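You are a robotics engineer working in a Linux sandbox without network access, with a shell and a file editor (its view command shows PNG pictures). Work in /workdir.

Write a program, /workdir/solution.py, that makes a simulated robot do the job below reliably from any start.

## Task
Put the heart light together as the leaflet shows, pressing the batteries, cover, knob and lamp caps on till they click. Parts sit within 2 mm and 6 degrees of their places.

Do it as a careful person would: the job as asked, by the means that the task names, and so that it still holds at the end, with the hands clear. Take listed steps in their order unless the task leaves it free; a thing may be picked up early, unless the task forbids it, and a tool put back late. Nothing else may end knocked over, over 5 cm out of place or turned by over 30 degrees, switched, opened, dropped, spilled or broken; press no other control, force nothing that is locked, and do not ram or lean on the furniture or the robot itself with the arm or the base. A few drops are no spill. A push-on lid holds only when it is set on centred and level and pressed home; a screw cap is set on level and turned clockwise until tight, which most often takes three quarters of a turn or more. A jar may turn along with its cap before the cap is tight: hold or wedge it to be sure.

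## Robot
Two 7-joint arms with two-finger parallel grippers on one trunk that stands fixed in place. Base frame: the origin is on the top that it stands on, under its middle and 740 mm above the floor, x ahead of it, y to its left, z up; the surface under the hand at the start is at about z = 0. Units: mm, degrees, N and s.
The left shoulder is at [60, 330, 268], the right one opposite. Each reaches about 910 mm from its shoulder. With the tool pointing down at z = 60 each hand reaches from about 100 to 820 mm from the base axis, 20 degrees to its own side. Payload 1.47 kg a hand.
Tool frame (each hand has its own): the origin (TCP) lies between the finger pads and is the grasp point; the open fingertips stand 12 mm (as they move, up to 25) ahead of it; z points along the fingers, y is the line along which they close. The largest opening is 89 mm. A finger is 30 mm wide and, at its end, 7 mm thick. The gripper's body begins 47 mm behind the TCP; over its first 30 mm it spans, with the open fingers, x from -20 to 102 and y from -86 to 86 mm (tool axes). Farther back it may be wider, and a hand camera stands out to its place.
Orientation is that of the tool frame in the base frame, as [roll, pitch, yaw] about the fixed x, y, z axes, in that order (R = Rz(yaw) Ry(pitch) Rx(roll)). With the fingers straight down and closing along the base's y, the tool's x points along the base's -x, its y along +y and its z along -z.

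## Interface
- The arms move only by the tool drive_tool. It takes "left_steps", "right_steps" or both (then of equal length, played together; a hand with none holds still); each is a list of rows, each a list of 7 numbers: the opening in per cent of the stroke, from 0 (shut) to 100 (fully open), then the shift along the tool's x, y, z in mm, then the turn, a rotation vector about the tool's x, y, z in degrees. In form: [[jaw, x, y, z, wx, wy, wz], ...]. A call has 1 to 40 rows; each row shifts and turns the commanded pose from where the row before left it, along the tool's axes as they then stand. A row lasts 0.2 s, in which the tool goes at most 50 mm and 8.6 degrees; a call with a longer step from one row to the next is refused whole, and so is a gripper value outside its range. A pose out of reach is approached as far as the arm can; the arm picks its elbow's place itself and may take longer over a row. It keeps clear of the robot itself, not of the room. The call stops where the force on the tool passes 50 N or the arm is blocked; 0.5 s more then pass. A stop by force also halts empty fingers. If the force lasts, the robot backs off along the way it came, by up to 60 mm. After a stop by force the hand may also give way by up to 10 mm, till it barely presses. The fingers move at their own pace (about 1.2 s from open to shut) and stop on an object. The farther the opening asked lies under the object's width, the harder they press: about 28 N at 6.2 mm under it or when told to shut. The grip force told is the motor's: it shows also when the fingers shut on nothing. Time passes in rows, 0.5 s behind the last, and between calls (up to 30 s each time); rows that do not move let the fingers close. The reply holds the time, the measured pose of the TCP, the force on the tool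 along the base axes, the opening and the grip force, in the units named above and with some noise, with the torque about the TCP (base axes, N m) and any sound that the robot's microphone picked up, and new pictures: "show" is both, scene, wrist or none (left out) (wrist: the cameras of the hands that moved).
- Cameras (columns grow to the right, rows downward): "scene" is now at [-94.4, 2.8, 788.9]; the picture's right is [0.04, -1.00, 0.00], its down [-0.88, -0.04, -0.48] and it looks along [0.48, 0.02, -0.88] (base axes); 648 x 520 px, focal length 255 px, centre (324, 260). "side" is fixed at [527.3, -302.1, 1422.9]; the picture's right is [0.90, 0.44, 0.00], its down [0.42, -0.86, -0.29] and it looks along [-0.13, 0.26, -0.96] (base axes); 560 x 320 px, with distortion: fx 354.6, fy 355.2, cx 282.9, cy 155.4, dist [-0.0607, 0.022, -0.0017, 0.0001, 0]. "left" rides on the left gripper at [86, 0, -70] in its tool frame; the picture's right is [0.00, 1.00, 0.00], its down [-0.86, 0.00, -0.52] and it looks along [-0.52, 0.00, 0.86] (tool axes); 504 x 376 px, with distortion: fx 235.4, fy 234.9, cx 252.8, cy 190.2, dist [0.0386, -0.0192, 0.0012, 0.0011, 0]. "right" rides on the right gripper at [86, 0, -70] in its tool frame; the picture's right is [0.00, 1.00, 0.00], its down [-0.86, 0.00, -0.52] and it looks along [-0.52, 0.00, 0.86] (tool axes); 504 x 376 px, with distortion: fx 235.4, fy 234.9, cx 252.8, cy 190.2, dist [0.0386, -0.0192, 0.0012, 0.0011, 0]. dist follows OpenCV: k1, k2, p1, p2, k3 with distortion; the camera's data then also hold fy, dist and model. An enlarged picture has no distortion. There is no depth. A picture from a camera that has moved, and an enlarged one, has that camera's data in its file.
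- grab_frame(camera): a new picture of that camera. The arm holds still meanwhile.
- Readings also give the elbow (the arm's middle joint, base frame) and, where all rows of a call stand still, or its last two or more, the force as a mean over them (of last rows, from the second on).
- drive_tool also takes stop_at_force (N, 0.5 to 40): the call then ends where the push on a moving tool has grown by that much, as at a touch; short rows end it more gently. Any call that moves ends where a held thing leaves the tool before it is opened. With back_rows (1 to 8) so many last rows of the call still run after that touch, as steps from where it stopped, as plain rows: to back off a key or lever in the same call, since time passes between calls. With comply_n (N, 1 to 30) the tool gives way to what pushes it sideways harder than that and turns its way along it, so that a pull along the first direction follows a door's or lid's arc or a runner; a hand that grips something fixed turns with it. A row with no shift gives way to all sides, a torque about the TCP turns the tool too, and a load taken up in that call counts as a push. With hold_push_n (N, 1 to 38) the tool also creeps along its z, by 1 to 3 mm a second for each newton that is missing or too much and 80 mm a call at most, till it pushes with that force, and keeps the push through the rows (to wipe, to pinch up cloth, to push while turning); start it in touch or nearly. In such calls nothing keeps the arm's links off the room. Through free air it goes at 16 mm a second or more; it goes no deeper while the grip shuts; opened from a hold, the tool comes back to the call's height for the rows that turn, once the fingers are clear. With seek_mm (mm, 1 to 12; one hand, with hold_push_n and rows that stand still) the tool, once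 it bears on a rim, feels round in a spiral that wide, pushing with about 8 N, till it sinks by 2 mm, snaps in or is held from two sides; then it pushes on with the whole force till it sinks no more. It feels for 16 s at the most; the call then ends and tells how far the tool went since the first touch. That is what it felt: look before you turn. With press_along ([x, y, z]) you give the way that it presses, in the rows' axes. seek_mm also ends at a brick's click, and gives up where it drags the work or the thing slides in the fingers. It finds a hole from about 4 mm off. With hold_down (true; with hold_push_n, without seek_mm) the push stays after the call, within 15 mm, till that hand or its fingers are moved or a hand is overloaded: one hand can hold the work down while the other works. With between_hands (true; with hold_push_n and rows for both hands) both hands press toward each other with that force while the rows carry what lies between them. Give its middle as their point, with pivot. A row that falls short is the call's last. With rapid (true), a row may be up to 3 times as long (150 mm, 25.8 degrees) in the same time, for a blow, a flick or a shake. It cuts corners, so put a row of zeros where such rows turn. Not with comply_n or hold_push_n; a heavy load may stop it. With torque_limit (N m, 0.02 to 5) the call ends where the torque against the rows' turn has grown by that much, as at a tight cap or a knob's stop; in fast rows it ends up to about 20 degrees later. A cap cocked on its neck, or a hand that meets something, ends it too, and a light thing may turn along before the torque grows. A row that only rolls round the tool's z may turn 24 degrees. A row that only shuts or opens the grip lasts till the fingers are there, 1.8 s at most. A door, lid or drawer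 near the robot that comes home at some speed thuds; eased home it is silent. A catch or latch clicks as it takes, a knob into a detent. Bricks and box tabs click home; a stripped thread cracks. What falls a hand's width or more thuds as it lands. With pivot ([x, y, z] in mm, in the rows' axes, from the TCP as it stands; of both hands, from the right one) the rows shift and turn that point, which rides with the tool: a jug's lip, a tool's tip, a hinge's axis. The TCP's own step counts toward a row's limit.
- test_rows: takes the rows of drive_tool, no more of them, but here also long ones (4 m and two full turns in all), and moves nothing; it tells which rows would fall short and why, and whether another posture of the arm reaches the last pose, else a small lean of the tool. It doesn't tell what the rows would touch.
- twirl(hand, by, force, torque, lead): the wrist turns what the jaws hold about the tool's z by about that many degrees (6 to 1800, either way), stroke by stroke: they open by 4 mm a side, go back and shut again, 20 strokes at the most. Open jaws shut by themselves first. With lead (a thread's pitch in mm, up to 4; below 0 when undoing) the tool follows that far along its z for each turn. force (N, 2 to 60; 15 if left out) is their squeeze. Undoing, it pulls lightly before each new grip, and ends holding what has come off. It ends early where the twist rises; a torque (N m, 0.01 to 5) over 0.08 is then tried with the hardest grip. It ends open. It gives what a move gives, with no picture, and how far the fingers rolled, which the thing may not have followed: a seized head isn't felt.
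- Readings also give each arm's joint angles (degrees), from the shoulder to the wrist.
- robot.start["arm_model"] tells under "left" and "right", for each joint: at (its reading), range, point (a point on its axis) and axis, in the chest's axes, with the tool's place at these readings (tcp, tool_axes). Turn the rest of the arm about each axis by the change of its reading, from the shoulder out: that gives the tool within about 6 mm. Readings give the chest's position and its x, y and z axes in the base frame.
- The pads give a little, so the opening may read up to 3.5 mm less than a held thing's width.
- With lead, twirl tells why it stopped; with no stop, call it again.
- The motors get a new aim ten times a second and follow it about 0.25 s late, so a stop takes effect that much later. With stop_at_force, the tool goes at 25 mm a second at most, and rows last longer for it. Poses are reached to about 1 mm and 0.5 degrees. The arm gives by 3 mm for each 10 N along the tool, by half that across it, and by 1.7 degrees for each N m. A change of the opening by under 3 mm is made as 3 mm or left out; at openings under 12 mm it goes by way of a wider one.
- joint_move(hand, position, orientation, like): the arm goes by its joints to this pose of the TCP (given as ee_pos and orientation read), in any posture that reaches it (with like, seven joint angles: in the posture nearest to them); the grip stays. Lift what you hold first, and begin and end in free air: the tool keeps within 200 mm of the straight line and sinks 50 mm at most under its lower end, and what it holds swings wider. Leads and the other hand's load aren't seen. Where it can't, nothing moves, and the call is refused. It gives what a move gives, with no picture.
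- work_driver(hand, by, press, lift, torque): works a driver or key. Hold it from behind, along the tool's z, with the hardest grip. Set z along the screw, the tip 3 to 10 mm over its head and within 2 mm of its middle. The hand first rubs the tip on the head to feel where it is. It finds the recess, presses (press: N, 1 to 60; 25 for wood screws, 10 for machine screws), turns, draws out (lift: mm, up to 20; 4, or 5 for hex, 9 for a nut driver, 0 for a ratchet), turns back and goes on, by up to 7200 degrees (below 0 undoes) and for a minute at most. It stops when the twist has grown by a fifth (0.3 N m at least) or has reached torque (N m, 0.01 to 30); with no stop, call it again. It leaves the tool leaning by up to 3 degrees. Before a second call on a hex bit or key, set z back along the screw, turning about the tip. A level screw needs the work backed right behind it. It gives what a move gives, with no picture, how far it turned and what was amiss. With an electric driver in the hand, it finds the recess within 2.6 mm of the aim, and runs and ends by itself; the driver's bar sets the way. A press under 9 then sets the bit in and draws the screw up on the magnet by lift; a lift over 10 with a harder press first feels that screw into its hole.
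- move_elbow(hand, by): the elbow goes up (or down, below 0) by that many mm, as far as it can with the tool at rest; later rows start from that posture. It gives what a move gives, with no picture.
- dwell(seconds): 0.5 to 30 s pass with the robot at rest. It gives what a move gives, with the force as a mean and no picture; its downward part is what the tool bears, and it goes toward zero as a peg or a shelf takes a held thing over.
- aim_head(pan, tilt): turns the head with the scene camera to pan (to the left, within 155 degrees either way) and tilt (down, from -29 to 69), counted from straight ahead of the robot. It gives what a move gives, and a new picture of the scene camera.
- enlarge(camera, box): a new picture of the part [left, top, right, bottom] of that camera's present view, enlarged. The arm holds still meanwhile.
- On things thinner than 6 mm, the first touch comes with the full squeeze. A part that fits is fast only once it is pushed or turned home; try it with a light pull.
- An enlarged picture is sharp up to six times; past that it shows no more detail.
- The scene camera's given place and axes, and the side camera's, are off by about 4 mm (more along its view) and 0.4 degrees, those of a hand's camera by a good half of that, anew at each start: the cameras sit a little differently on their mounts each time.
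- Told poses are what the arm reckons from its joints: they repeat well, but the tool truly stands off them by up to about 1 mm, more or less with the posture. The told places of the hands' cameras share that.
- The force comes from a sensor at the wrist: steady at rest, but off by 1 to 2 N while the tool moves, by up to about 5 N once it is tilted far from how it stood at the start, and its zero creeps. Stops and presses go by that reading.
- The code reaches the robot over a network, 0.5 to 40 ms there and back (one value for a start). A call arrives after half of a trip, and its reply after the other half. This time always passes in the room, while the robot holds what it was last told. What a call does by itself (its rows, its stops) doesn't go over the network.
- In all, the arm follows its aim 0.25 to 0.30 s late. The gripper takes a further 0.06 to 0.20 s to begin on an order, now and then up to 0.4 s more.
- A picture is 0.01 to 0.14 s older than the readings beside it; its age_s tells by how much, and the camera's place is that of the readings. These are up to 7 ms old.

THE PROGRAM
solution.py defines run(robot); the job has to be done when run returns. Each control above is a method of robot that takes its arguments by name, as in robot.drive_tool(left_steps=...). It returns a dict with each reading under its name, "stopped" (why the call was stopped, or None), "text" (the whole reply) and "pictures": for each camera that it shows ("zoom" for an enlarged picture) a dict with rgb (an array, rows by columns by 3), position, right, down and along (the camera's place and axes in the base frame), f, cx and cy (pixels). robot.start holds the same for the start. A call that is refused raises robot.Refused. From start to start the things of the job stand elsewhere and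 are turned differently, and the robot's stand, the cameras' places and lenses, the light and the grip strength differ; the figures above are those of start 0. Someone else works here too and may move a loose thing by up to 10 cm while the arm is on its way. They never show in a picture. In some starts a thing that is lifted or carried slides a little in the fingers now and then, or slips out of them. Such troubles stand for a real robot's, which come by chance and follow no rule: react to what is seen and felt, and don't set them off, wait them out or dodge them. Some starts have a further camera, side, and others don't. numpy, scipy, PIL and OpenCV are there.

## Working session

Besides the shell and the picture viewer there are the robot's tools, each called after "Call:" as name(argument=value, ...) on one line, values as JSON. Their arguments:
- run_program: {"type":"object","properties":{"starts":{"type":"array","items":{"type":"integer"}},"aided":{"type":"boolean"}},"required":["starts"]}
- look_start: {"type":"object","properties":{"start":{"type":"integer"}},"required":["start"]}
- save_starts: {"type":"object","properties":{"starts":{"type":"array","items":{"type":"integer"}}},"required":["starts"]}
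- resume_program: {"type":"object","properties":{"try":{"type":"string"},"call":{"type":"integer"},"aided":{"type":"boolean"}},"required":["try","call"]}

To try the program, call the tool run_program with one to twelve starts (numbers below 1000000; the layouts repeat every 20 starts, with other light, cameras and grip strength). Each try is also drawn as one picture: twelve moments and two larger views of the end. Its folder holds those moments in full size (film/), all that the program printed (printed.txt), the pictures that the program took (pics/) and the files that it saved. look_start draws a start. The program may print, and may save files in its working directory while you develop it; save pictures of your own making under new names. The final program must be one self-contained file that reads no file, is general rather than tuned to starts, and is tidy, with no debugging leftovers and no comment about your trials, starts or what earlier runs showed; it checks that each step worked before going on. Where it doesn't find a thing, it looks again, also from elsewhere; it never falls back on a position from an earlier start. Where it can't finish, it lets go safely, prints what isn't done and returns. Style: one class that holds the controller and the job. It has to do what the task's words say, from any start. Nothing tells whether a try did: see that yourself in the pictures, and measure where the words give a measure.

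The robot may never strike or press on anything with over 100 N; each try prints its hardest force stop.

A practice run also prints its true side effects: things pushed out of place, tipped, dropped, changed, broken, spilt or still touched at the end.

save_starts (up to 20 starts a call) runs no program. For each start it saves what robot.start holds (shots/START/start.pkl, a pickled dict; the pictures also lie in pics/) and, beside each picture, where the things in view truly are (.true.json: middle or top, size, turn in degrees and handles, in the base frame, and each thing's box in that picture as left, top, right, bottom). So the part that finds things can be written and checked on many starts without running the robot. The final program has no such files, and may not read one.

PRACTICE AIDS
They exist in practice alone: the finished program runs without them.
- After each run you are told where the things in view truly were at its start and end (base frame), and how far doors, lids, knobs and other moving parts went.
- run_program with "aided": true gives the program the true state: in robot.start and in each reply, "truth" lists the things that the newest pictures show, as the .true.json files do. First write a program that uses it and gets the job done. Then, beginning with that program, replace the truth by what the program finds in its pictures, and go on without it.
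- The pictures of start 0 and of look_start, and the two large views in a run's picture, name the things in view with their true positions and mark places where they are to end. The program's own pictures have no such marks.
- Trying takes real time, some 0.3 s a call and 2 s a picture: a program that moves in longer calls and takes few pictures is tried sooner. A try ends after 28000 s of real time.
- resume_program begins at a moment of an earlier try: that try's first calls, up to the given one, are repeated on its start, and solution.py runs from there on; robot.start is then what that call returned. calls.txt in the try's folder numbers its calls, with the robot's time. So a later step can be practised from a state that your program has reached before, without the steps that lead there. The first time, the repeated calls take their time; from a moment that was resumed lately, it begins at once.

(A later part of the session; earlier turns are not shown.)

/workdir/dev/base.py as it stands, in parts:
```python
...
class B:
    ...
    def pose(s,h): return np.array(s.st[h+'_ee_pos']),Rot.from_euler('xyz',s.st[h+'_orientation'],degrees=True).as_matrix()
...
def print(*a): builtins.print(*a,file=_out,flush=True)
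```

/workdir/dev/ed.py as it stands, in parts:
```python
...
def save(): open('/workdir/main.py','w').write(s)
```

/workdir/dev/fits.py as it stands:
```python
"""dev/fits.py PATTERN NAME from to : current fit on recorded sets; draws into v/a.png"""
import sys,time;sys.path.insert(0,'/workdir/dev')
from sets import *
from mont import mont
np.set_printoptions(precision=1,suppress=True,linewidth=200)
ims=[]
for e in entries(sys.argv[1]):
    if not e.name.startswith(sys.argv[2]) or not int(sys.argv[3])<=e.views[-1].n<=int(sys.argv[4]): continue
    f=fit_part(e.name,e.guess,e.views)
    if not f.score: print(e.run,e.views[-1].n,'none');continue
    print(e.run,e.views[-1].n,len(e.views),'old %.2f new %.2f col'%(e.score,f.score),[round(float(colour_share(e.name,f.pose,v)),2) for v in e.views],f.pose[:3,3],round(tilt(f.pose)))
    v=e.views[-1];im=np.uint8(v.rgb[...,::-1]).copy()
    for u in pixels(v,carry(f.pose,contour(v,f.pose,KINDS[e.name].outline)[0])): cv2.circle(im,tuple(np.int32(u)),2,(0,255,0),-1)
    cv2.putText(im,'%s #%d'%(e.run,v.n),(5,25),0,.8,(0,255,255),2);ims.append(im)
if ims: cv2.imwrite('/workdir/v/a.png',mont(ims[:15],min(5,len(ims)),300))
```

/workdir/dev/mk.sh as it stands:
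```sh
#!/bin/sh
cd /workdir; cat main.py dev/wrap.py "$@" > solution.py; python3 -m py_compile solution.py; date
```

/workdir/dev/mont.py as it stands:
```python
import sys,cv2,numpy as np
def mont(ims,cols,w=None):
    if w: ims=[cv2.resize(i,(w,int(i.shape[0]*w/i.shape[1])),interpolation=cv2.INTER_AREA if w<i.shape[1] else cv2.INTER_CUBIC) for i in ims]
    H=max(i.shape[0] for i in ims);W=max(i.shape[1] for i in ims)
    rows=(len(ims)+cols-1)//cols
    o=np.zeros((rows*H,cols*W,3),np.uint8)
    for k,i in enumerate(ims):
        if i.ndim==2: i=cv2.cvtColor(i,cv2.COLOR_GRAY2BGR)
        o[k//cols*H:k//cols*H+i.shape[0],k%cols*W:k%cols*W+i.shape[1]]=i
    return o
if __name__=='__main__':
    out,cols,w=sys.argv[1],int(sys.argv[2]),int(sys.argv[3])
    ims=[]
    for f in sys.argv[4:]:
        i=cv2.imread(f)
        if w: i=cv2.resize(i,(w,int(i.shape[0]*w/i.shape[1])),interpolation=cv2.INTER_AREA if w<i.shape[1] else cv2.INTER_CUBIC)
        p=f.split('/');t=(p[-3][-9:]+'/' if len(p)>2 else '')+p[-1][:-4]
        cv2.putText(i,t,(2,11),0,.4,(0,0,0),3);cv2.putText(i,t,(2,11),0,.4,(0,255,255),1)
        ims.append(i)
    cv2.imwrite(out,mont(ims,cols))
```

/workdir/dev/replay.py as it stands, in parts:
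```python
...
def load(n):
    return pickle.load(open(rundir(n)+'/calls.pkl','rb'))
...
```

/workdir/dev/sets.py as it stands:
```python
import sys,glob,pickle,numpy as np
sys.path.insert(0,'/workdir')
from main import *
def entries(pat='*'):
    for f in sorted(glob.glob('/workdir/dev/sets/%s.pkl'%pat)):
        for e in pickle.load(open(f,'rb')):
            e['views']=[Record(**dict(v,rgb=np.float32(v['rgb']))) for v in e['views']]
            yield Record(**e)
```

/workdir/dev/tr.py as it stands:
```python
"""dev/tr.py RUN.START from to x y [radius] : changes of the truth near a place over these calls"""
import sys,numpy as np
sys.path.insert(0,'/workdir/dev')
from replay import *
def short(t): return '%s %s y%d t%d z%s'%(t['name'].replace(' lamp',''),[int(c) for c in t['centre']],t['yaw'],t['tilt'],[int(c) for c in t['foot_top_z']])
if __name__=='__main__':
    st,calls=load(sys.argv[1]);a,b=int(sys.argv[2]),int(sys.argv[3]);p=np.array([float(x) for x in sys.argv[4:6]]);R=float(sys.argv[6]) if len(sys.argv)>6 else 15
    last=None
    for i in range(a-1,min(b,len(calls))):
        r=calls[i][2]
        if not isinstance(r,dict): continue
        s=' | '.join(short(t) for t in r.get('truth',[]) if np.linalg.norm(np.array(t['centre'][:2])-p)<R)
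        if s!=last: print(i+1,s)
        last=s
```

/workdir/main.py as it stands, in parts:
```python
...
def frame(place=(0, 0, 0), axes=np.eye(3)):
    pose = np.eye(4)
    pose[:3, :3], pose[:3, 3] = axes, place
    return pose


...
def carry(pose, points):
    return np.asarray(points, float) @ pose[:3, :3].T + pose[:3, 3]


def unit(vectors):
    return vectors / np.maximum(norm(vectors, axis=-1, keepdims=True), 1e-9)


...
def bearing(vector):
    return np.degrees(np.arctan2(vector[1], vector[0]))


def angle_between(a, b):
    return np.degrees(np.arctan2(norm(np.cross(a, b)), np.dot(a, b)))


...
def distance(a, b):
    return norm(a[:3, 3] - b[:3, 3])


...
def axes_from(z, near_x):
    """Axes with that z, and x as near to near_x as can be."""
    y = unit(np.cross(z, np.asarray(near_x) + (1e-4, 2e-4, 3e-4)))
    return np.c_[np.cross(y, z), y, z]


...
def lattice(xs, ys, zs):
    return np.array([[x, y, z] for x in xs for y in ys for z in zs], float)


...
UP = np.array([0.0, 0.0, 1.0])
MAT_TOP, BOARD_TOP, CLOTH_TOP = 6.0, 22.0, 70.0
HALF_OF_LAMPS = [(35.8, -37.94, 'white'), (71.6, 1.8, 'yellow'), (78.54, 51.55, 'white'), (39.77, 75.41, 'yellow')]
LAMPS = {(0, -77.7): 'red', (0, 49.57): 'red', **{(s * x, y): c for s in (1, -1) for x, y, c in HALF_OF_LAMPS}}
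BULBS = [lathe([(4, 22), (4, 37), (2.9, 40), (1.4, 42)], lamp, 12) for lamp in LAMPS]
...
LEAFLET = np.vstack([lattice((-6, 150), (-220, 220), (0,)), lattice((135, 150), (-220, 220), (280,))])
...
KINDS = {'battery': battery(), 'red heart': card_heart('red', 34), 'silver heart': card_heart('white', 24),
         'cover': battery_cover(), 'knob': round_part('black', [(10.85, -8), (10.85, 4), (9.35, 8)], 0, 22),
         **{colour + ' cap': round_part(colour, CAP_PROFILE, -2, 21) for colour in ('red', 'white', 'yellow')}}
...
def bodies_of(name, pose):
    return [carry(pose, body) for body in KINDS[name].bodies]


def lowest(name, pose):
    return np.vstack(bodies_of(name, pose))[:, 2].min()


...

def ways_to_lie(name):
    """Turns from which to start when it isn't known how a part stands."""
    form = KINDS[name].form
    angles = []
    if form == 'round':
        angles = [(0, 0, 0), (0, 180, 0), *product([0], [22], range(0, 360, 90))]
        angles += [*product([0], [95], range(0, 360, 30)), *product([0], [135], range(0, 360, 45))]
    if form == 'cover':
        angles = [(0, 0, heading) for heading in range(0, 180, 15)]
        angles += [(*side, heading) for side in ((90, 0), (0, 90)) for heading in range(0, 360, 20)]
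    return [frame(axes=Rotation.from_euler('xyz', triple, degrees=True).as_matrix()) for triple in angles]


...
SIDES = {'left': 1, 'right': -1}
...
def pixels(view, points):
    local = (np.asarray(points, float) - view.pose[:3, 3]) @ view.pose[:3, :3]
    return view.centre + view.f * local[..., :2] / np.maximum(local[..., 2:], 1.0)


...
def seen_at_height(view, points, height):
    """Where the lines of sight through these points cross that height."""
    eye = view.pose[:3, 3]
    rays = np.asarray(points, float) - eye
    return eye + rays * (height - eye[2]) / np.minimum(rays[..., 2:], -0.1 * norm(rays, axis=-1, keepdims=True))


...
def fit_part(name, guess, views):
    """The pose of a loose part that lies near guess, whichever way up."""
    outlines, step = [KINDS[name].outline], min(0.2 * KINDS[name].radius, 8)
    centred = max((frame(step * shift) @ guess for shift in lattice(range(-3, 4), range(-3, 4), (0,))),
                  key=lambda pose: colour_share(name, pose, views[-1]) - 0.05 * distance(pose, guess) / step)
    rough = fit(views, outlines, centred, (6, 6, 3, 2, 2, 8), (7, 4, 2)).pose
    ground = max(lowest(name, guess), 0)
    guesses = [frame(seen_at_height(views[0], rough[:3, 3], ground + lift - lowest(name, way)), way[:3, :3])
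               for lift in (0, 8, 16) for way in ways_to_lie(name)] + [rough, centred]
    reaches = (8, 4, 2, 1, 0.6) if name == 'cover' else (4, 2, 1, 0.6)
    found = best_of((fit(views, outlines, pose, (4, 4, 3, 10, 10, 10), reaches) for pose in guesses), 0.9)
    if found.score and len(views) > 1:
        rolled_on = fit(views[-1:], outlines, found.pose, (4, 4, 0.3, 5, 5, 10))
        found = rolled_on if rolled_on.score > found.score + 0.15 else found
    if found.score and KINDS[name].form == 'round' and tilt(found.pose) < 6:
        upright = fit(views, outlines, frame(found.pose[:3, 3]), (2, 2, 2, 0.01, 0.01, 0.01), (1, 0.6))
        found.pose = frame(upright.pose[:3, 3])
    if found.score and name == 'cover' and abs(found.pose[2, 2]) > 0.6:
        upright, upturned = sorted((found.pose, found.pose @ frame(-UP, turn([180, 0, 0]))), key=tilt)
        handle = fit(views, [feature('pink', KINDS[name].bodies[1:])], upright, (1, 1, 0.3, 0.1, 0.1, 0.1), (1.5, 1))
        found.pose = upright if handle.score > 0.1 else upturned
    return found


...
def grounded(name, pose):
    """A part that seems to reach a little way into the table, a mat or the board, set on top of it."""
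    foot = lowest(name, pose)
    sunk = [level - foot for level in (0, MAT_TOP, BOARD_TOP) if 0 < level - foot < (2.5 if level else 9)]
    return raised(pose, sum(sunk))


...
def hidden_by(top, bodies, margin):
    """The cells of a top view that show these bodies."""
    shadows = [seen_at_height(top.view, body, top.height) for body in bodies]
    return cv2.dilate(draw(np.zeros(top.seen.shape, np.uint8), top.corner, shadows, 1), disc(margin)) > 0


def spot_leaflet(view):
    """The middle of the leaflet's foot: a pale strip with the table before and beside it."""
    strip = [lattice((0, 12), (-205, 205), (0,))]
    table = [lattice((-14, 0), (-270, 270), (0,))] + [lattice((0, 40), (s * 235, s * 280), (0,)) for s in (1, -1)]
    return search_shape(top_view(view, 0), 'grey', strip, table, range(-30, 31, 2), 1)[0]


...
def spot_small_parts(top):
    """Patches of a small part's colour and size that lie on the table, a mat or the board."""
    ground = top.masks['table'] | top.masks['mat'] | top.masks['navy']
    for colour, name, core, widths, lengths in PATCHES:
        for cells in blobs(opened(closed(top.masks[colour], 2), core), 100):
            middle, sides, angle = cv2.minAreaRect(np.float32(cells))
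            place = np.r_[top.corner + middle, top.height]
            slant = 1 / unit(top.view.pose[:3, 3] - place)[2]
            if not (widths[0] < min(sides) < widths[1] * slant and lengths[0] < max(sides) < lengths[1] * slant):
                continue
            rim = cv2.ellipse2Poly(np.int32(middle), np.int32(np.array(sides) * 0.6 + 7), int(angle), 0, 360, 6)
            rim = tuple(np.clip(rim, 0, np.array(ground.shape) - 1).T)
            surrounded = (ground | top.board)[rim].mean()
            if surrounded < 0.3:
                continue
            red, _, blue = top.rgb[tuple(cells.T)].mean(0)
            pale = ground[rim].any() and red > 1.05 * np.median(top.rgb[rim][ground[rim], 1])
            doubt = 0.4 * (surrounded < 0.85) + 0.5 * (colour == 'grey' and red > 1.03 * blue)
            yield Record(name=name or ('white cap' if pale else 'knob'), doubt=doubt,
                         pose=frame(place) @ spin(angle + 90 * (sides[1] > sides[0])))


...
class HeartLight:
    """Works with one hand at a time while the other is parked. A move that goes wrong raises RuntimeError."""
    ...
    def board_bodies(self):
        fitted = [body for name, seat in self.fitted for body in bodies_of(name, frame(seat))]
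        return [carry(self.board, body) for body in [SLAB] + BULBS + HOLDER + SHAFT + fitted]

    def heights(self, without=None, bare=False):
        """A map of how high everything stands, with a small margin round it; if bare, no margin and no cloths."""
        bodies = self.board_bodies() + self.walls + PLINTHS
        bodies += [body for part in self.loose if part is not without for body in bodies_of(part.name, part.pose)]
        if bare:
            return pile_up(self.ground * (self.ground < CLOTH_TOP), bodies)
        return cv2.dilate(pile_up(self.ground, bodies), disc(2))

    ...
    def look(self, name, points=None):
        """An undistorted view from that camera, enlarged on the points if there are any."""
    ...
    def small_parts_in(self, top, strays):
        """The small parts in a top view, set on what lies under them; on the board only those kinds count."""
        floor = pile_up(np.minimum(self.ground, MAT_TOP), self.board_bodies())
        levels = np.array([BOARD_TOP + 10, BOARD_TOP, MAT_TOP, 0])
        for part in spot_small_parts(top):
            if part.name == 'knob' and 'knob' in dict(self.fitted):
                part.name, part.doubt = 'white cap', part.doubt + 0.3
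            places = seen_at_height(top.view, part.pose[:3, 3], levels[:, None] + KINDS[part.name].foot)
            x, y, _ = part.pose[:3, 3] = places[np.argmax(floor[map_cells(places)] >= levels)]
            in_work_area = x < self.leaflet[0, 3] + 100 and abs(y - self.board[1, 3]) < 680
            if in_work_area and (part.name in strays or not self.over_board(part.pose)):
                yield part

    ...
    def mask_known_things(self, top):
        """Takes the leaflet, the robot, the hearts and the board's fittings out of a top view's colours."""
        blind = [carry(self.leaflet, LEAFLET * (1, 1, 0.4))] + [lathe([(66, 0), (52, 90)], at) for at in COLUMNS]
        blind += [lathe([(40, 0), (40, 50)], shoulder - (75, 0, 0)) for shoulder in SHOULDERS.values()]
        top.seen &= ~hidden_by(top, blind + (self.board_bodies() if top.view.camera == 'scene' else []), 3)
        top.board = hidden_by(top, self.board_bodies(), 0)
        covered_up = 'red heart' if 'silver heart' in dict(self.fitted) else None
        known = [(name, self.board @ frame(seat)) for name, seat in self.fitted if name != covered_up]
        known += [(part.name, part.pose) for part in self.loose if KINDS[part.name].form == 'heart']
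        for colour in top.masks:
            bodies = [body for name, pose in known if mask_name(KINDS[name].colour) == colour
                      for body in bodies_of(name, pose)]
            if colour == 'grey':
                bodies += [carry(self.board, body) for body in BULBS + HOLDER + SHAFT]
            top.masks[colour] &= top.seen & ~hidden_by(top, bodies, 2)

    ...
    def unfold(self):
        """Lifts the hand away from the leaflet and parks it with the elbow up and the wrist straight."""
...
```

```bash
cd /workdir && cat > e_tmp.py <<'E'
from dev.ed import *
rep('''def ways_to_lie(name):
    """Turns from which to start when it isn't known how a part stands."""
    form = KINDS[name].form
    angles = []
''','''def ways_to_lie(name, guess):
    """Turns from which to start when it isn't known how a part stands."""
    form = KINDS[name].form
    angles = []
    if form == 'battery':
        angles = [(0, 0, bearing(guess[:3, 0])), *product([0], [40], range(0, 360, 30))]
''')
rep('''    ground = max(lowest(name, guess), 0)
    guesses = [frame(seen_at_height(views[0], rough[:3, 3], ground + lift - lowest(name, way)), way[:3, :3])
               for lift in (0, 8, 16) for way in ways_to_lie(name)] + [rough, centred]
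''','''    levels = sorted(LEVELS, key=lambda level: abs(level - lowest(name, guess)))
    guesses = [frame(seen_at_height(views[0], rough[:3, 3], level - lowest(name, way)), way[:3, :3])
               for level in levels for way in ways_to_lie(name, rough)] + [rough, centred]
''')
rep('''MAT_TOP, BOARD_TOP, CLOTH_TOP = 6.0, 22.0, 70.0
''','''MAT_TOP, BOARD_TOP, CLOTH_TOP = 6.0, 22.0, 70.0
LEVELS = np.array([BOARD_TOP + 10, BOARD_TOP, 14, MAT_TOP, 0])  # the heights at which a part may come to rest
''')
rep('''        levels = np.array([BOARD_TOP + 10, BOARD_TOP, MAT_TOP, 0])
''','')
rep('levels[:, None] + KINDS','LEVELS[:, None] + KINDS')
rep('>= levels)]','>= LEVELS)]')
save()
E
python3 e_tmp.py; python3 dev/fits.py 21.67 battery 90 400;  python3 dev/fits.py 21.61 knob 400 480; python3 dev/fits.py 21.62 knob 300 380
```

```text
21.67 100 1 old 0.00 new 0.34 col [0.44] [412.8  -6.3  31.8] 39
21.67 132 1 old 0.69 new 0.92 col [0.99] [405.9   7.9  18.3] 54
21.67 193 1 old 0.70 new 0.86 col [0.97] [407.9   7.9  23.3] 50
21.67 254 1 old 0.71 new 0.85 col [0.97] [408.2   8.   23. ] 51
21.67 316 1 old 0.71 new 0.86 col [0.97] [408.3   7.9  23.3] 51
21.67 377 1 old 0.71 new 0.86 col [0.91] [412.6   8.3  30.6] 52
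21.61 401 1 old 0.43 new 0.40 col [0.94] [ 276.5 -188.5   43.9] 97
21.61 405 2 old 0.00 new 0.33 col [1.0, 0.89] [ 259.1 -188.    13.1] 95
21.61 415 1 old 0.65 new 0.71 col [0.95] [ 302.1 -210.8   12.8] 21
21.61 421 2 old 0.00 new 0.78 col [0.97, 1.0] [ 303.1 -210.3   15.7] 20
21.61 430 1 old 0.86 new 0.86 col [0.94] [ 301.1 -211.2   14.2] 20
21.61 433 2 old 0.85 new 0.85 col [0.94, 0.91] [ 301.7 -210.5   12.6] 22
21.62 310 1 old 0.60 new 0.59 col [0.74] [ 204.3 -209.8   29.1] 101
21.62 313 2 old 0.00 new 0.70 col [0.86, 0.81] [ 209.6 -204.5   15.3] 86
21.62 326 1 old 0.00 new 0.42 col [0.22] [ 403.9 -363.8   44.1] 132
21.62 338 1 old 0.59 new 0.56 col [0.86] [ 211.9 -204.6   12.2] 108
21.62 341 2 old 0.53 new 0.33 col [0.7, 0.71] [ 207.8 -203.6   17.9] 129
21.62 344 3 old 0.00 new 0.70 col [0.76, 0.68, 0.92] [ 213.  -206.6    9.1] 91
21.62 353 1 old 0.00 new 0.34 col [0.67] [ 204.4 -127.2   17.9] 97
21.62 362 1 old 0.00 new 0.54 col [0.83] [ 211.6 -204.3   12.7] 107
21.62 371 1 old 0.62 new 0.62 col [0.94] [ 215.8 -209.    17.5] 91
21.62 376 2 old 0.00 new 0.51 col [0.75, 0.03] [ 226.4 -218.5   43. ] 98
```

View /workdir/v/a.png

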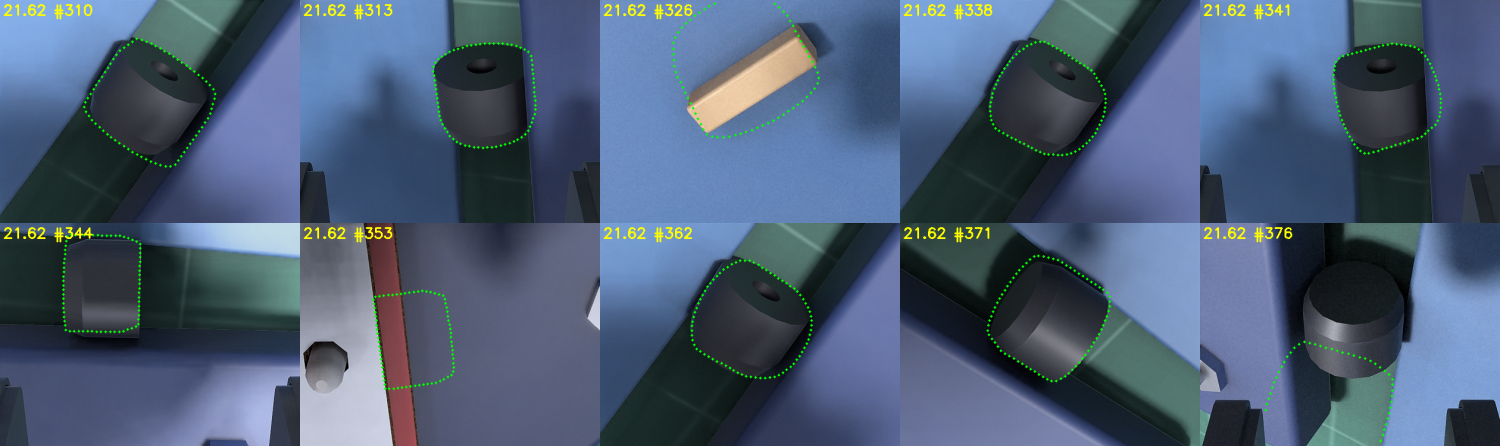

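```bash
cd /workdir && cat > e_tmp.py <<'E'
from dev.ed import *
rep('''that lie on the table, a mat or the board."""''','''that lie on the table, a mat, a heart or the board."""''')
rep('(ground | top.board)[rim]','(ground | top.supports)[rim]')
rep('''        top.board = hidden_by(top, self.board_bodies(), 0)
''','''        top.supports = hidden_by(top, self.supports(), 0)
''')
rep('''np.minimum(self.ground, MAT_TOP), self.board_bodies())''','''np.minimum(self.ground, MAT_TOP), self.supports())''')
rep('''    def heights(self, without=None''','''    def supports(self):
        """The bodies on which a small part may have come to lie."""
        hearts = [part for part in self.loose if KINDS[part.name].form == 'heart']
        return self.board_bodies() + [body for heart in hearts for body in bodies_of(heart.name, heart.pose)]

    def heights(self, without=None''')
save()
E
python3 e_tmp.py
cat > dev/reg.py <<'E'
"""dev/reg.py RUN... : current fit_part vs recorded results"""
import sys,time,os;sys.path.insert(0,'/workdir/dev')
from sets import *
from multiprocessing import Pool
np.set_printoptions(precision=1,suppress=True,linewidth=200)
def one(run):
    n=0;t=time.process_time()
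    for e in entries(run):
        if not e.score: continue
        f=fit_part(e.name,e.guess,e.views);n+=1
        p=grounded(e.name,f.pose);ax=0 if e.name=='battery' else 2
        a=angle_between(p[:3,ax],e.pose[:3,ax]);a=min(a,180-a) if ax==0 else a
        if distance(p,e.pose)>(1 if len(e.views)>1 else 4) or a>5: print(run,e.views[-1].n,e.name,len(e.views),'%.2f>%.2f'%(e.score,f.score),e.pose[:3,3],p[:3,3],round(a),flush=True)
    return n,round(time.process_time()-t)
runs=[os.path.basename(f)[:-4] for r in sys.argv[1:] for f in sorted(glob.glob('/workdir/dev/sets/%s.*pkl'%r))]
print(Pool(2).map(one,runs,1))
E
timeout 560 python3 dev/reg.py 16 17
```

```text
16.14 126 battery 1 0.89>0.94 [308.3 261.    9.3] [309.5 261.2  13.4] 0
16.15 35 battery 1 0.84>0.88 [352.9 347.9   8.1] [356.5 351.1  15.8] 3
16.17 668 white cap 1 0.49>0.92 [ 223.5 -404.6   16. ] [ 229.7 -407.7   16.9] 0
16.17 678 white cap 2 0.53>0.93 [ 229.  -407.9   20.4] [ 230.  -407.8   17.7] 14
16.17 685 white cap 3 0.84>0.59 [ 233.3 -407.2   16.8] [ 230.1 -407.7   10.1] 177
16.19 33 battery 1 0.91>0.92 [403.9 381.5   9.5] [404.2 382.7  13.5] 3
17.20 35 battery 1 0.93>0.94 [434.2 413.9   8.9] [435.4 414.7  13.1] 3
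17.22 78 battery 3 0.62>0.66 [244.3 339.8  12. ] [243.6 339.5  11.3] 2
17.23 35 battery 1 0.85>1.00 [407.1 467.1   7.4] [407.3 470.5  12. ] 3
17.26 33 battery 1 0.95>0.94 [341.6 414.7   9.2] [342.5 415.4  13.3] 2
17.26 154 cover 2 0.54>0.98 [ 295.5 -436.6   16.4] [ 295.5 -427.3   16.3] 0
17.28 46 battery 1 0.94>1.00 [495.1 317.5  10.2] [496.8 317.5  12.1] 5
17.28 76 battery 1 0.94>0.94 [300.2 369.8   8.7] [301.  370.2  13.1] 3
17.26 629 yellow cap 1 0.70>0.92 [ 140.1 -378.8   10.1] [ 141.4 -378.6   10.6] 43
17.29 149 cover 1 0.70>1.00 [ 313.1 -504.3    0.3] [ 309.9 -513.1   16.1] 3
17.29 152 cover 2 0.60>0.95 [ 312.8 -506.    12.1] [ 309.8 -513.    16.3] 4
17.29 166 cover 1 0.71>1.00 [ 312.8 -504.5    0.9] [ 309.9 -512.9   16.1] 3
17.29 169 cover 2 0.59>0.98 [ 312.7 -506.9   14.2] [ 309.9 -513.    16.2] 8
17.26 901 yellow cap 1 0.61>0.91 [ 141.3 -379.6   14.1] [ 141.3 -379.    10.5] 108
17.30 546 yellow cap 2 0.86>0.98 [ 204.2 -494.9   10.4] [ 204.4 -494.7   10.5] 33
[(51, 16), (44, 24), (42, 17), (43, 20), (38, 11), (42, 14), (71, 31), (43, 17), (46, 19), (65, 44), (41, 25), (43, 27), (48, 9), (44, 3), (57, 28), (49, 19), (39, 14), (58, 23), (42, 9), (50, 24), (46, 32), (42, 15), (56, 28), (47, 16)]
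```

```bash
cd /workdir && python3 dev/fits.py 16.17 white 660 700; python3 dev/tr.py 16.17 655 700 231 -407 | head
```

```text
16.17 668 1 old 0.49 new 0.92 col [1.0] [ 229.7 -407.7   16.9] 0
16.17 678 2 old 0.53 new 0.93 col [1.0, 1.0] [ 230.  -407.8   17.7] 0
16.17 685 3 old 0.84 new 0.59 col [0.99, 1.0, 0.95] [ 230.1 -407.7    9.9] 177
16.17 695 4 old 0.98 new 0.97 col [0.98, 1.0, 1.0, 1.0] [ 231.7 -406.7   15.4] 0
655 white cap [231, -407, 16] y-129 t0 z[6, 26]
```

View /workdir/v/a.png

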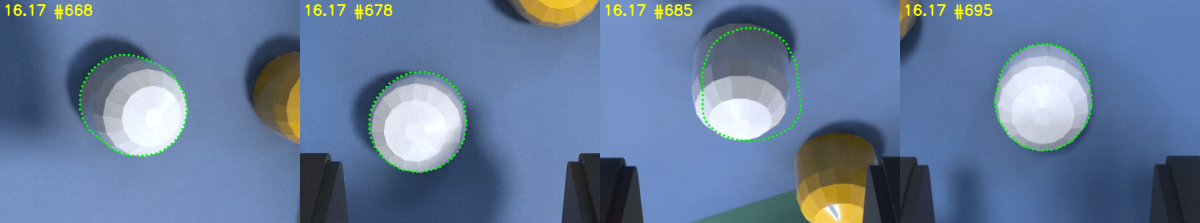

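```bash
cd /workdir && cat > dev/x_leaf.py <<'E'
def _job(robot):
    J=HeartLight(robot)
    for hand in SIDES:
        J.hand=hand;J.unfold()
    leaf=spot_leaflet(J.look('scene', lattice((50, 600), (-600, 600), (0,))))
    v=J.look('scene',carry(leaf,LEAFLET))
    src=pixels(v,carry(leaf,[(143,210,270),(143,-210,270),(0,-210,0),(0,210,0)]))
    M=cv2.getPerspectiveTransform(np.float32(src),np.float32([(0,0),(700,0),(700,500),(0,500)]))
    cv2.imwrite('leaf.png',cv2.warpPerspective(np.uint8(v.rgb[...,::-1]),M,(700,500),flags=cv2.INTER_CUBIC))
E
python3 - <<'E'
import sys;sys.path.insert(0,'dev');sys.path.insert(0,'.')
import pickle,cv2,numpy as np
from main import *
from mont import mont
ims=[]
for s in range(20):
    st=pickle.load(open(f'shots/{s}/start.pkl','rb'));p=st['pictures']['scene']
    pose=frame(p['position'],axes_from(unit(np.array(p['along'])),1e3*np.array(p['right'])))
    v=Record(camera='scene',rgb=np.float32(p['rgb']),pose=pose,f=p['f'],centre=np.array([p['cx'],p['cy']])-.5,screens=[])
    leaf=spot_leaflet(v)
    src=pixels(v,carry(leaf,[(143,210,270),(143,-210,270),(0,-210,0),(0,210,0)]))
    M=cv2.getPerspectiveTransform(np.float32(src),np.float32([(0,0),(380,0),(380,270),(0,270)]))
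    ims.append(cv2.warpPerspective(np.uint8(v.rgb[...,::-1]),M,(380,270),flags=cv2.INTER_CUBIC))
cv2.imwrite('v/a.png',mont(ims,4,380))
E
```

```text
(no output)
```

View /workdir/v/a.png

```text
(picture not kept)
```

```bash
cd /workdir && cp main.py dev/main_022.py && sh dev/mk.sh && grep -c DROP solution.py; python3 -c "import ast;ast.parse(open('solution.py').read())"; ls runs | tail -3
```

```text
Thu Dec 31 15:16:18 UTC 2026
0
021_start64
021_start65
021_start67
```

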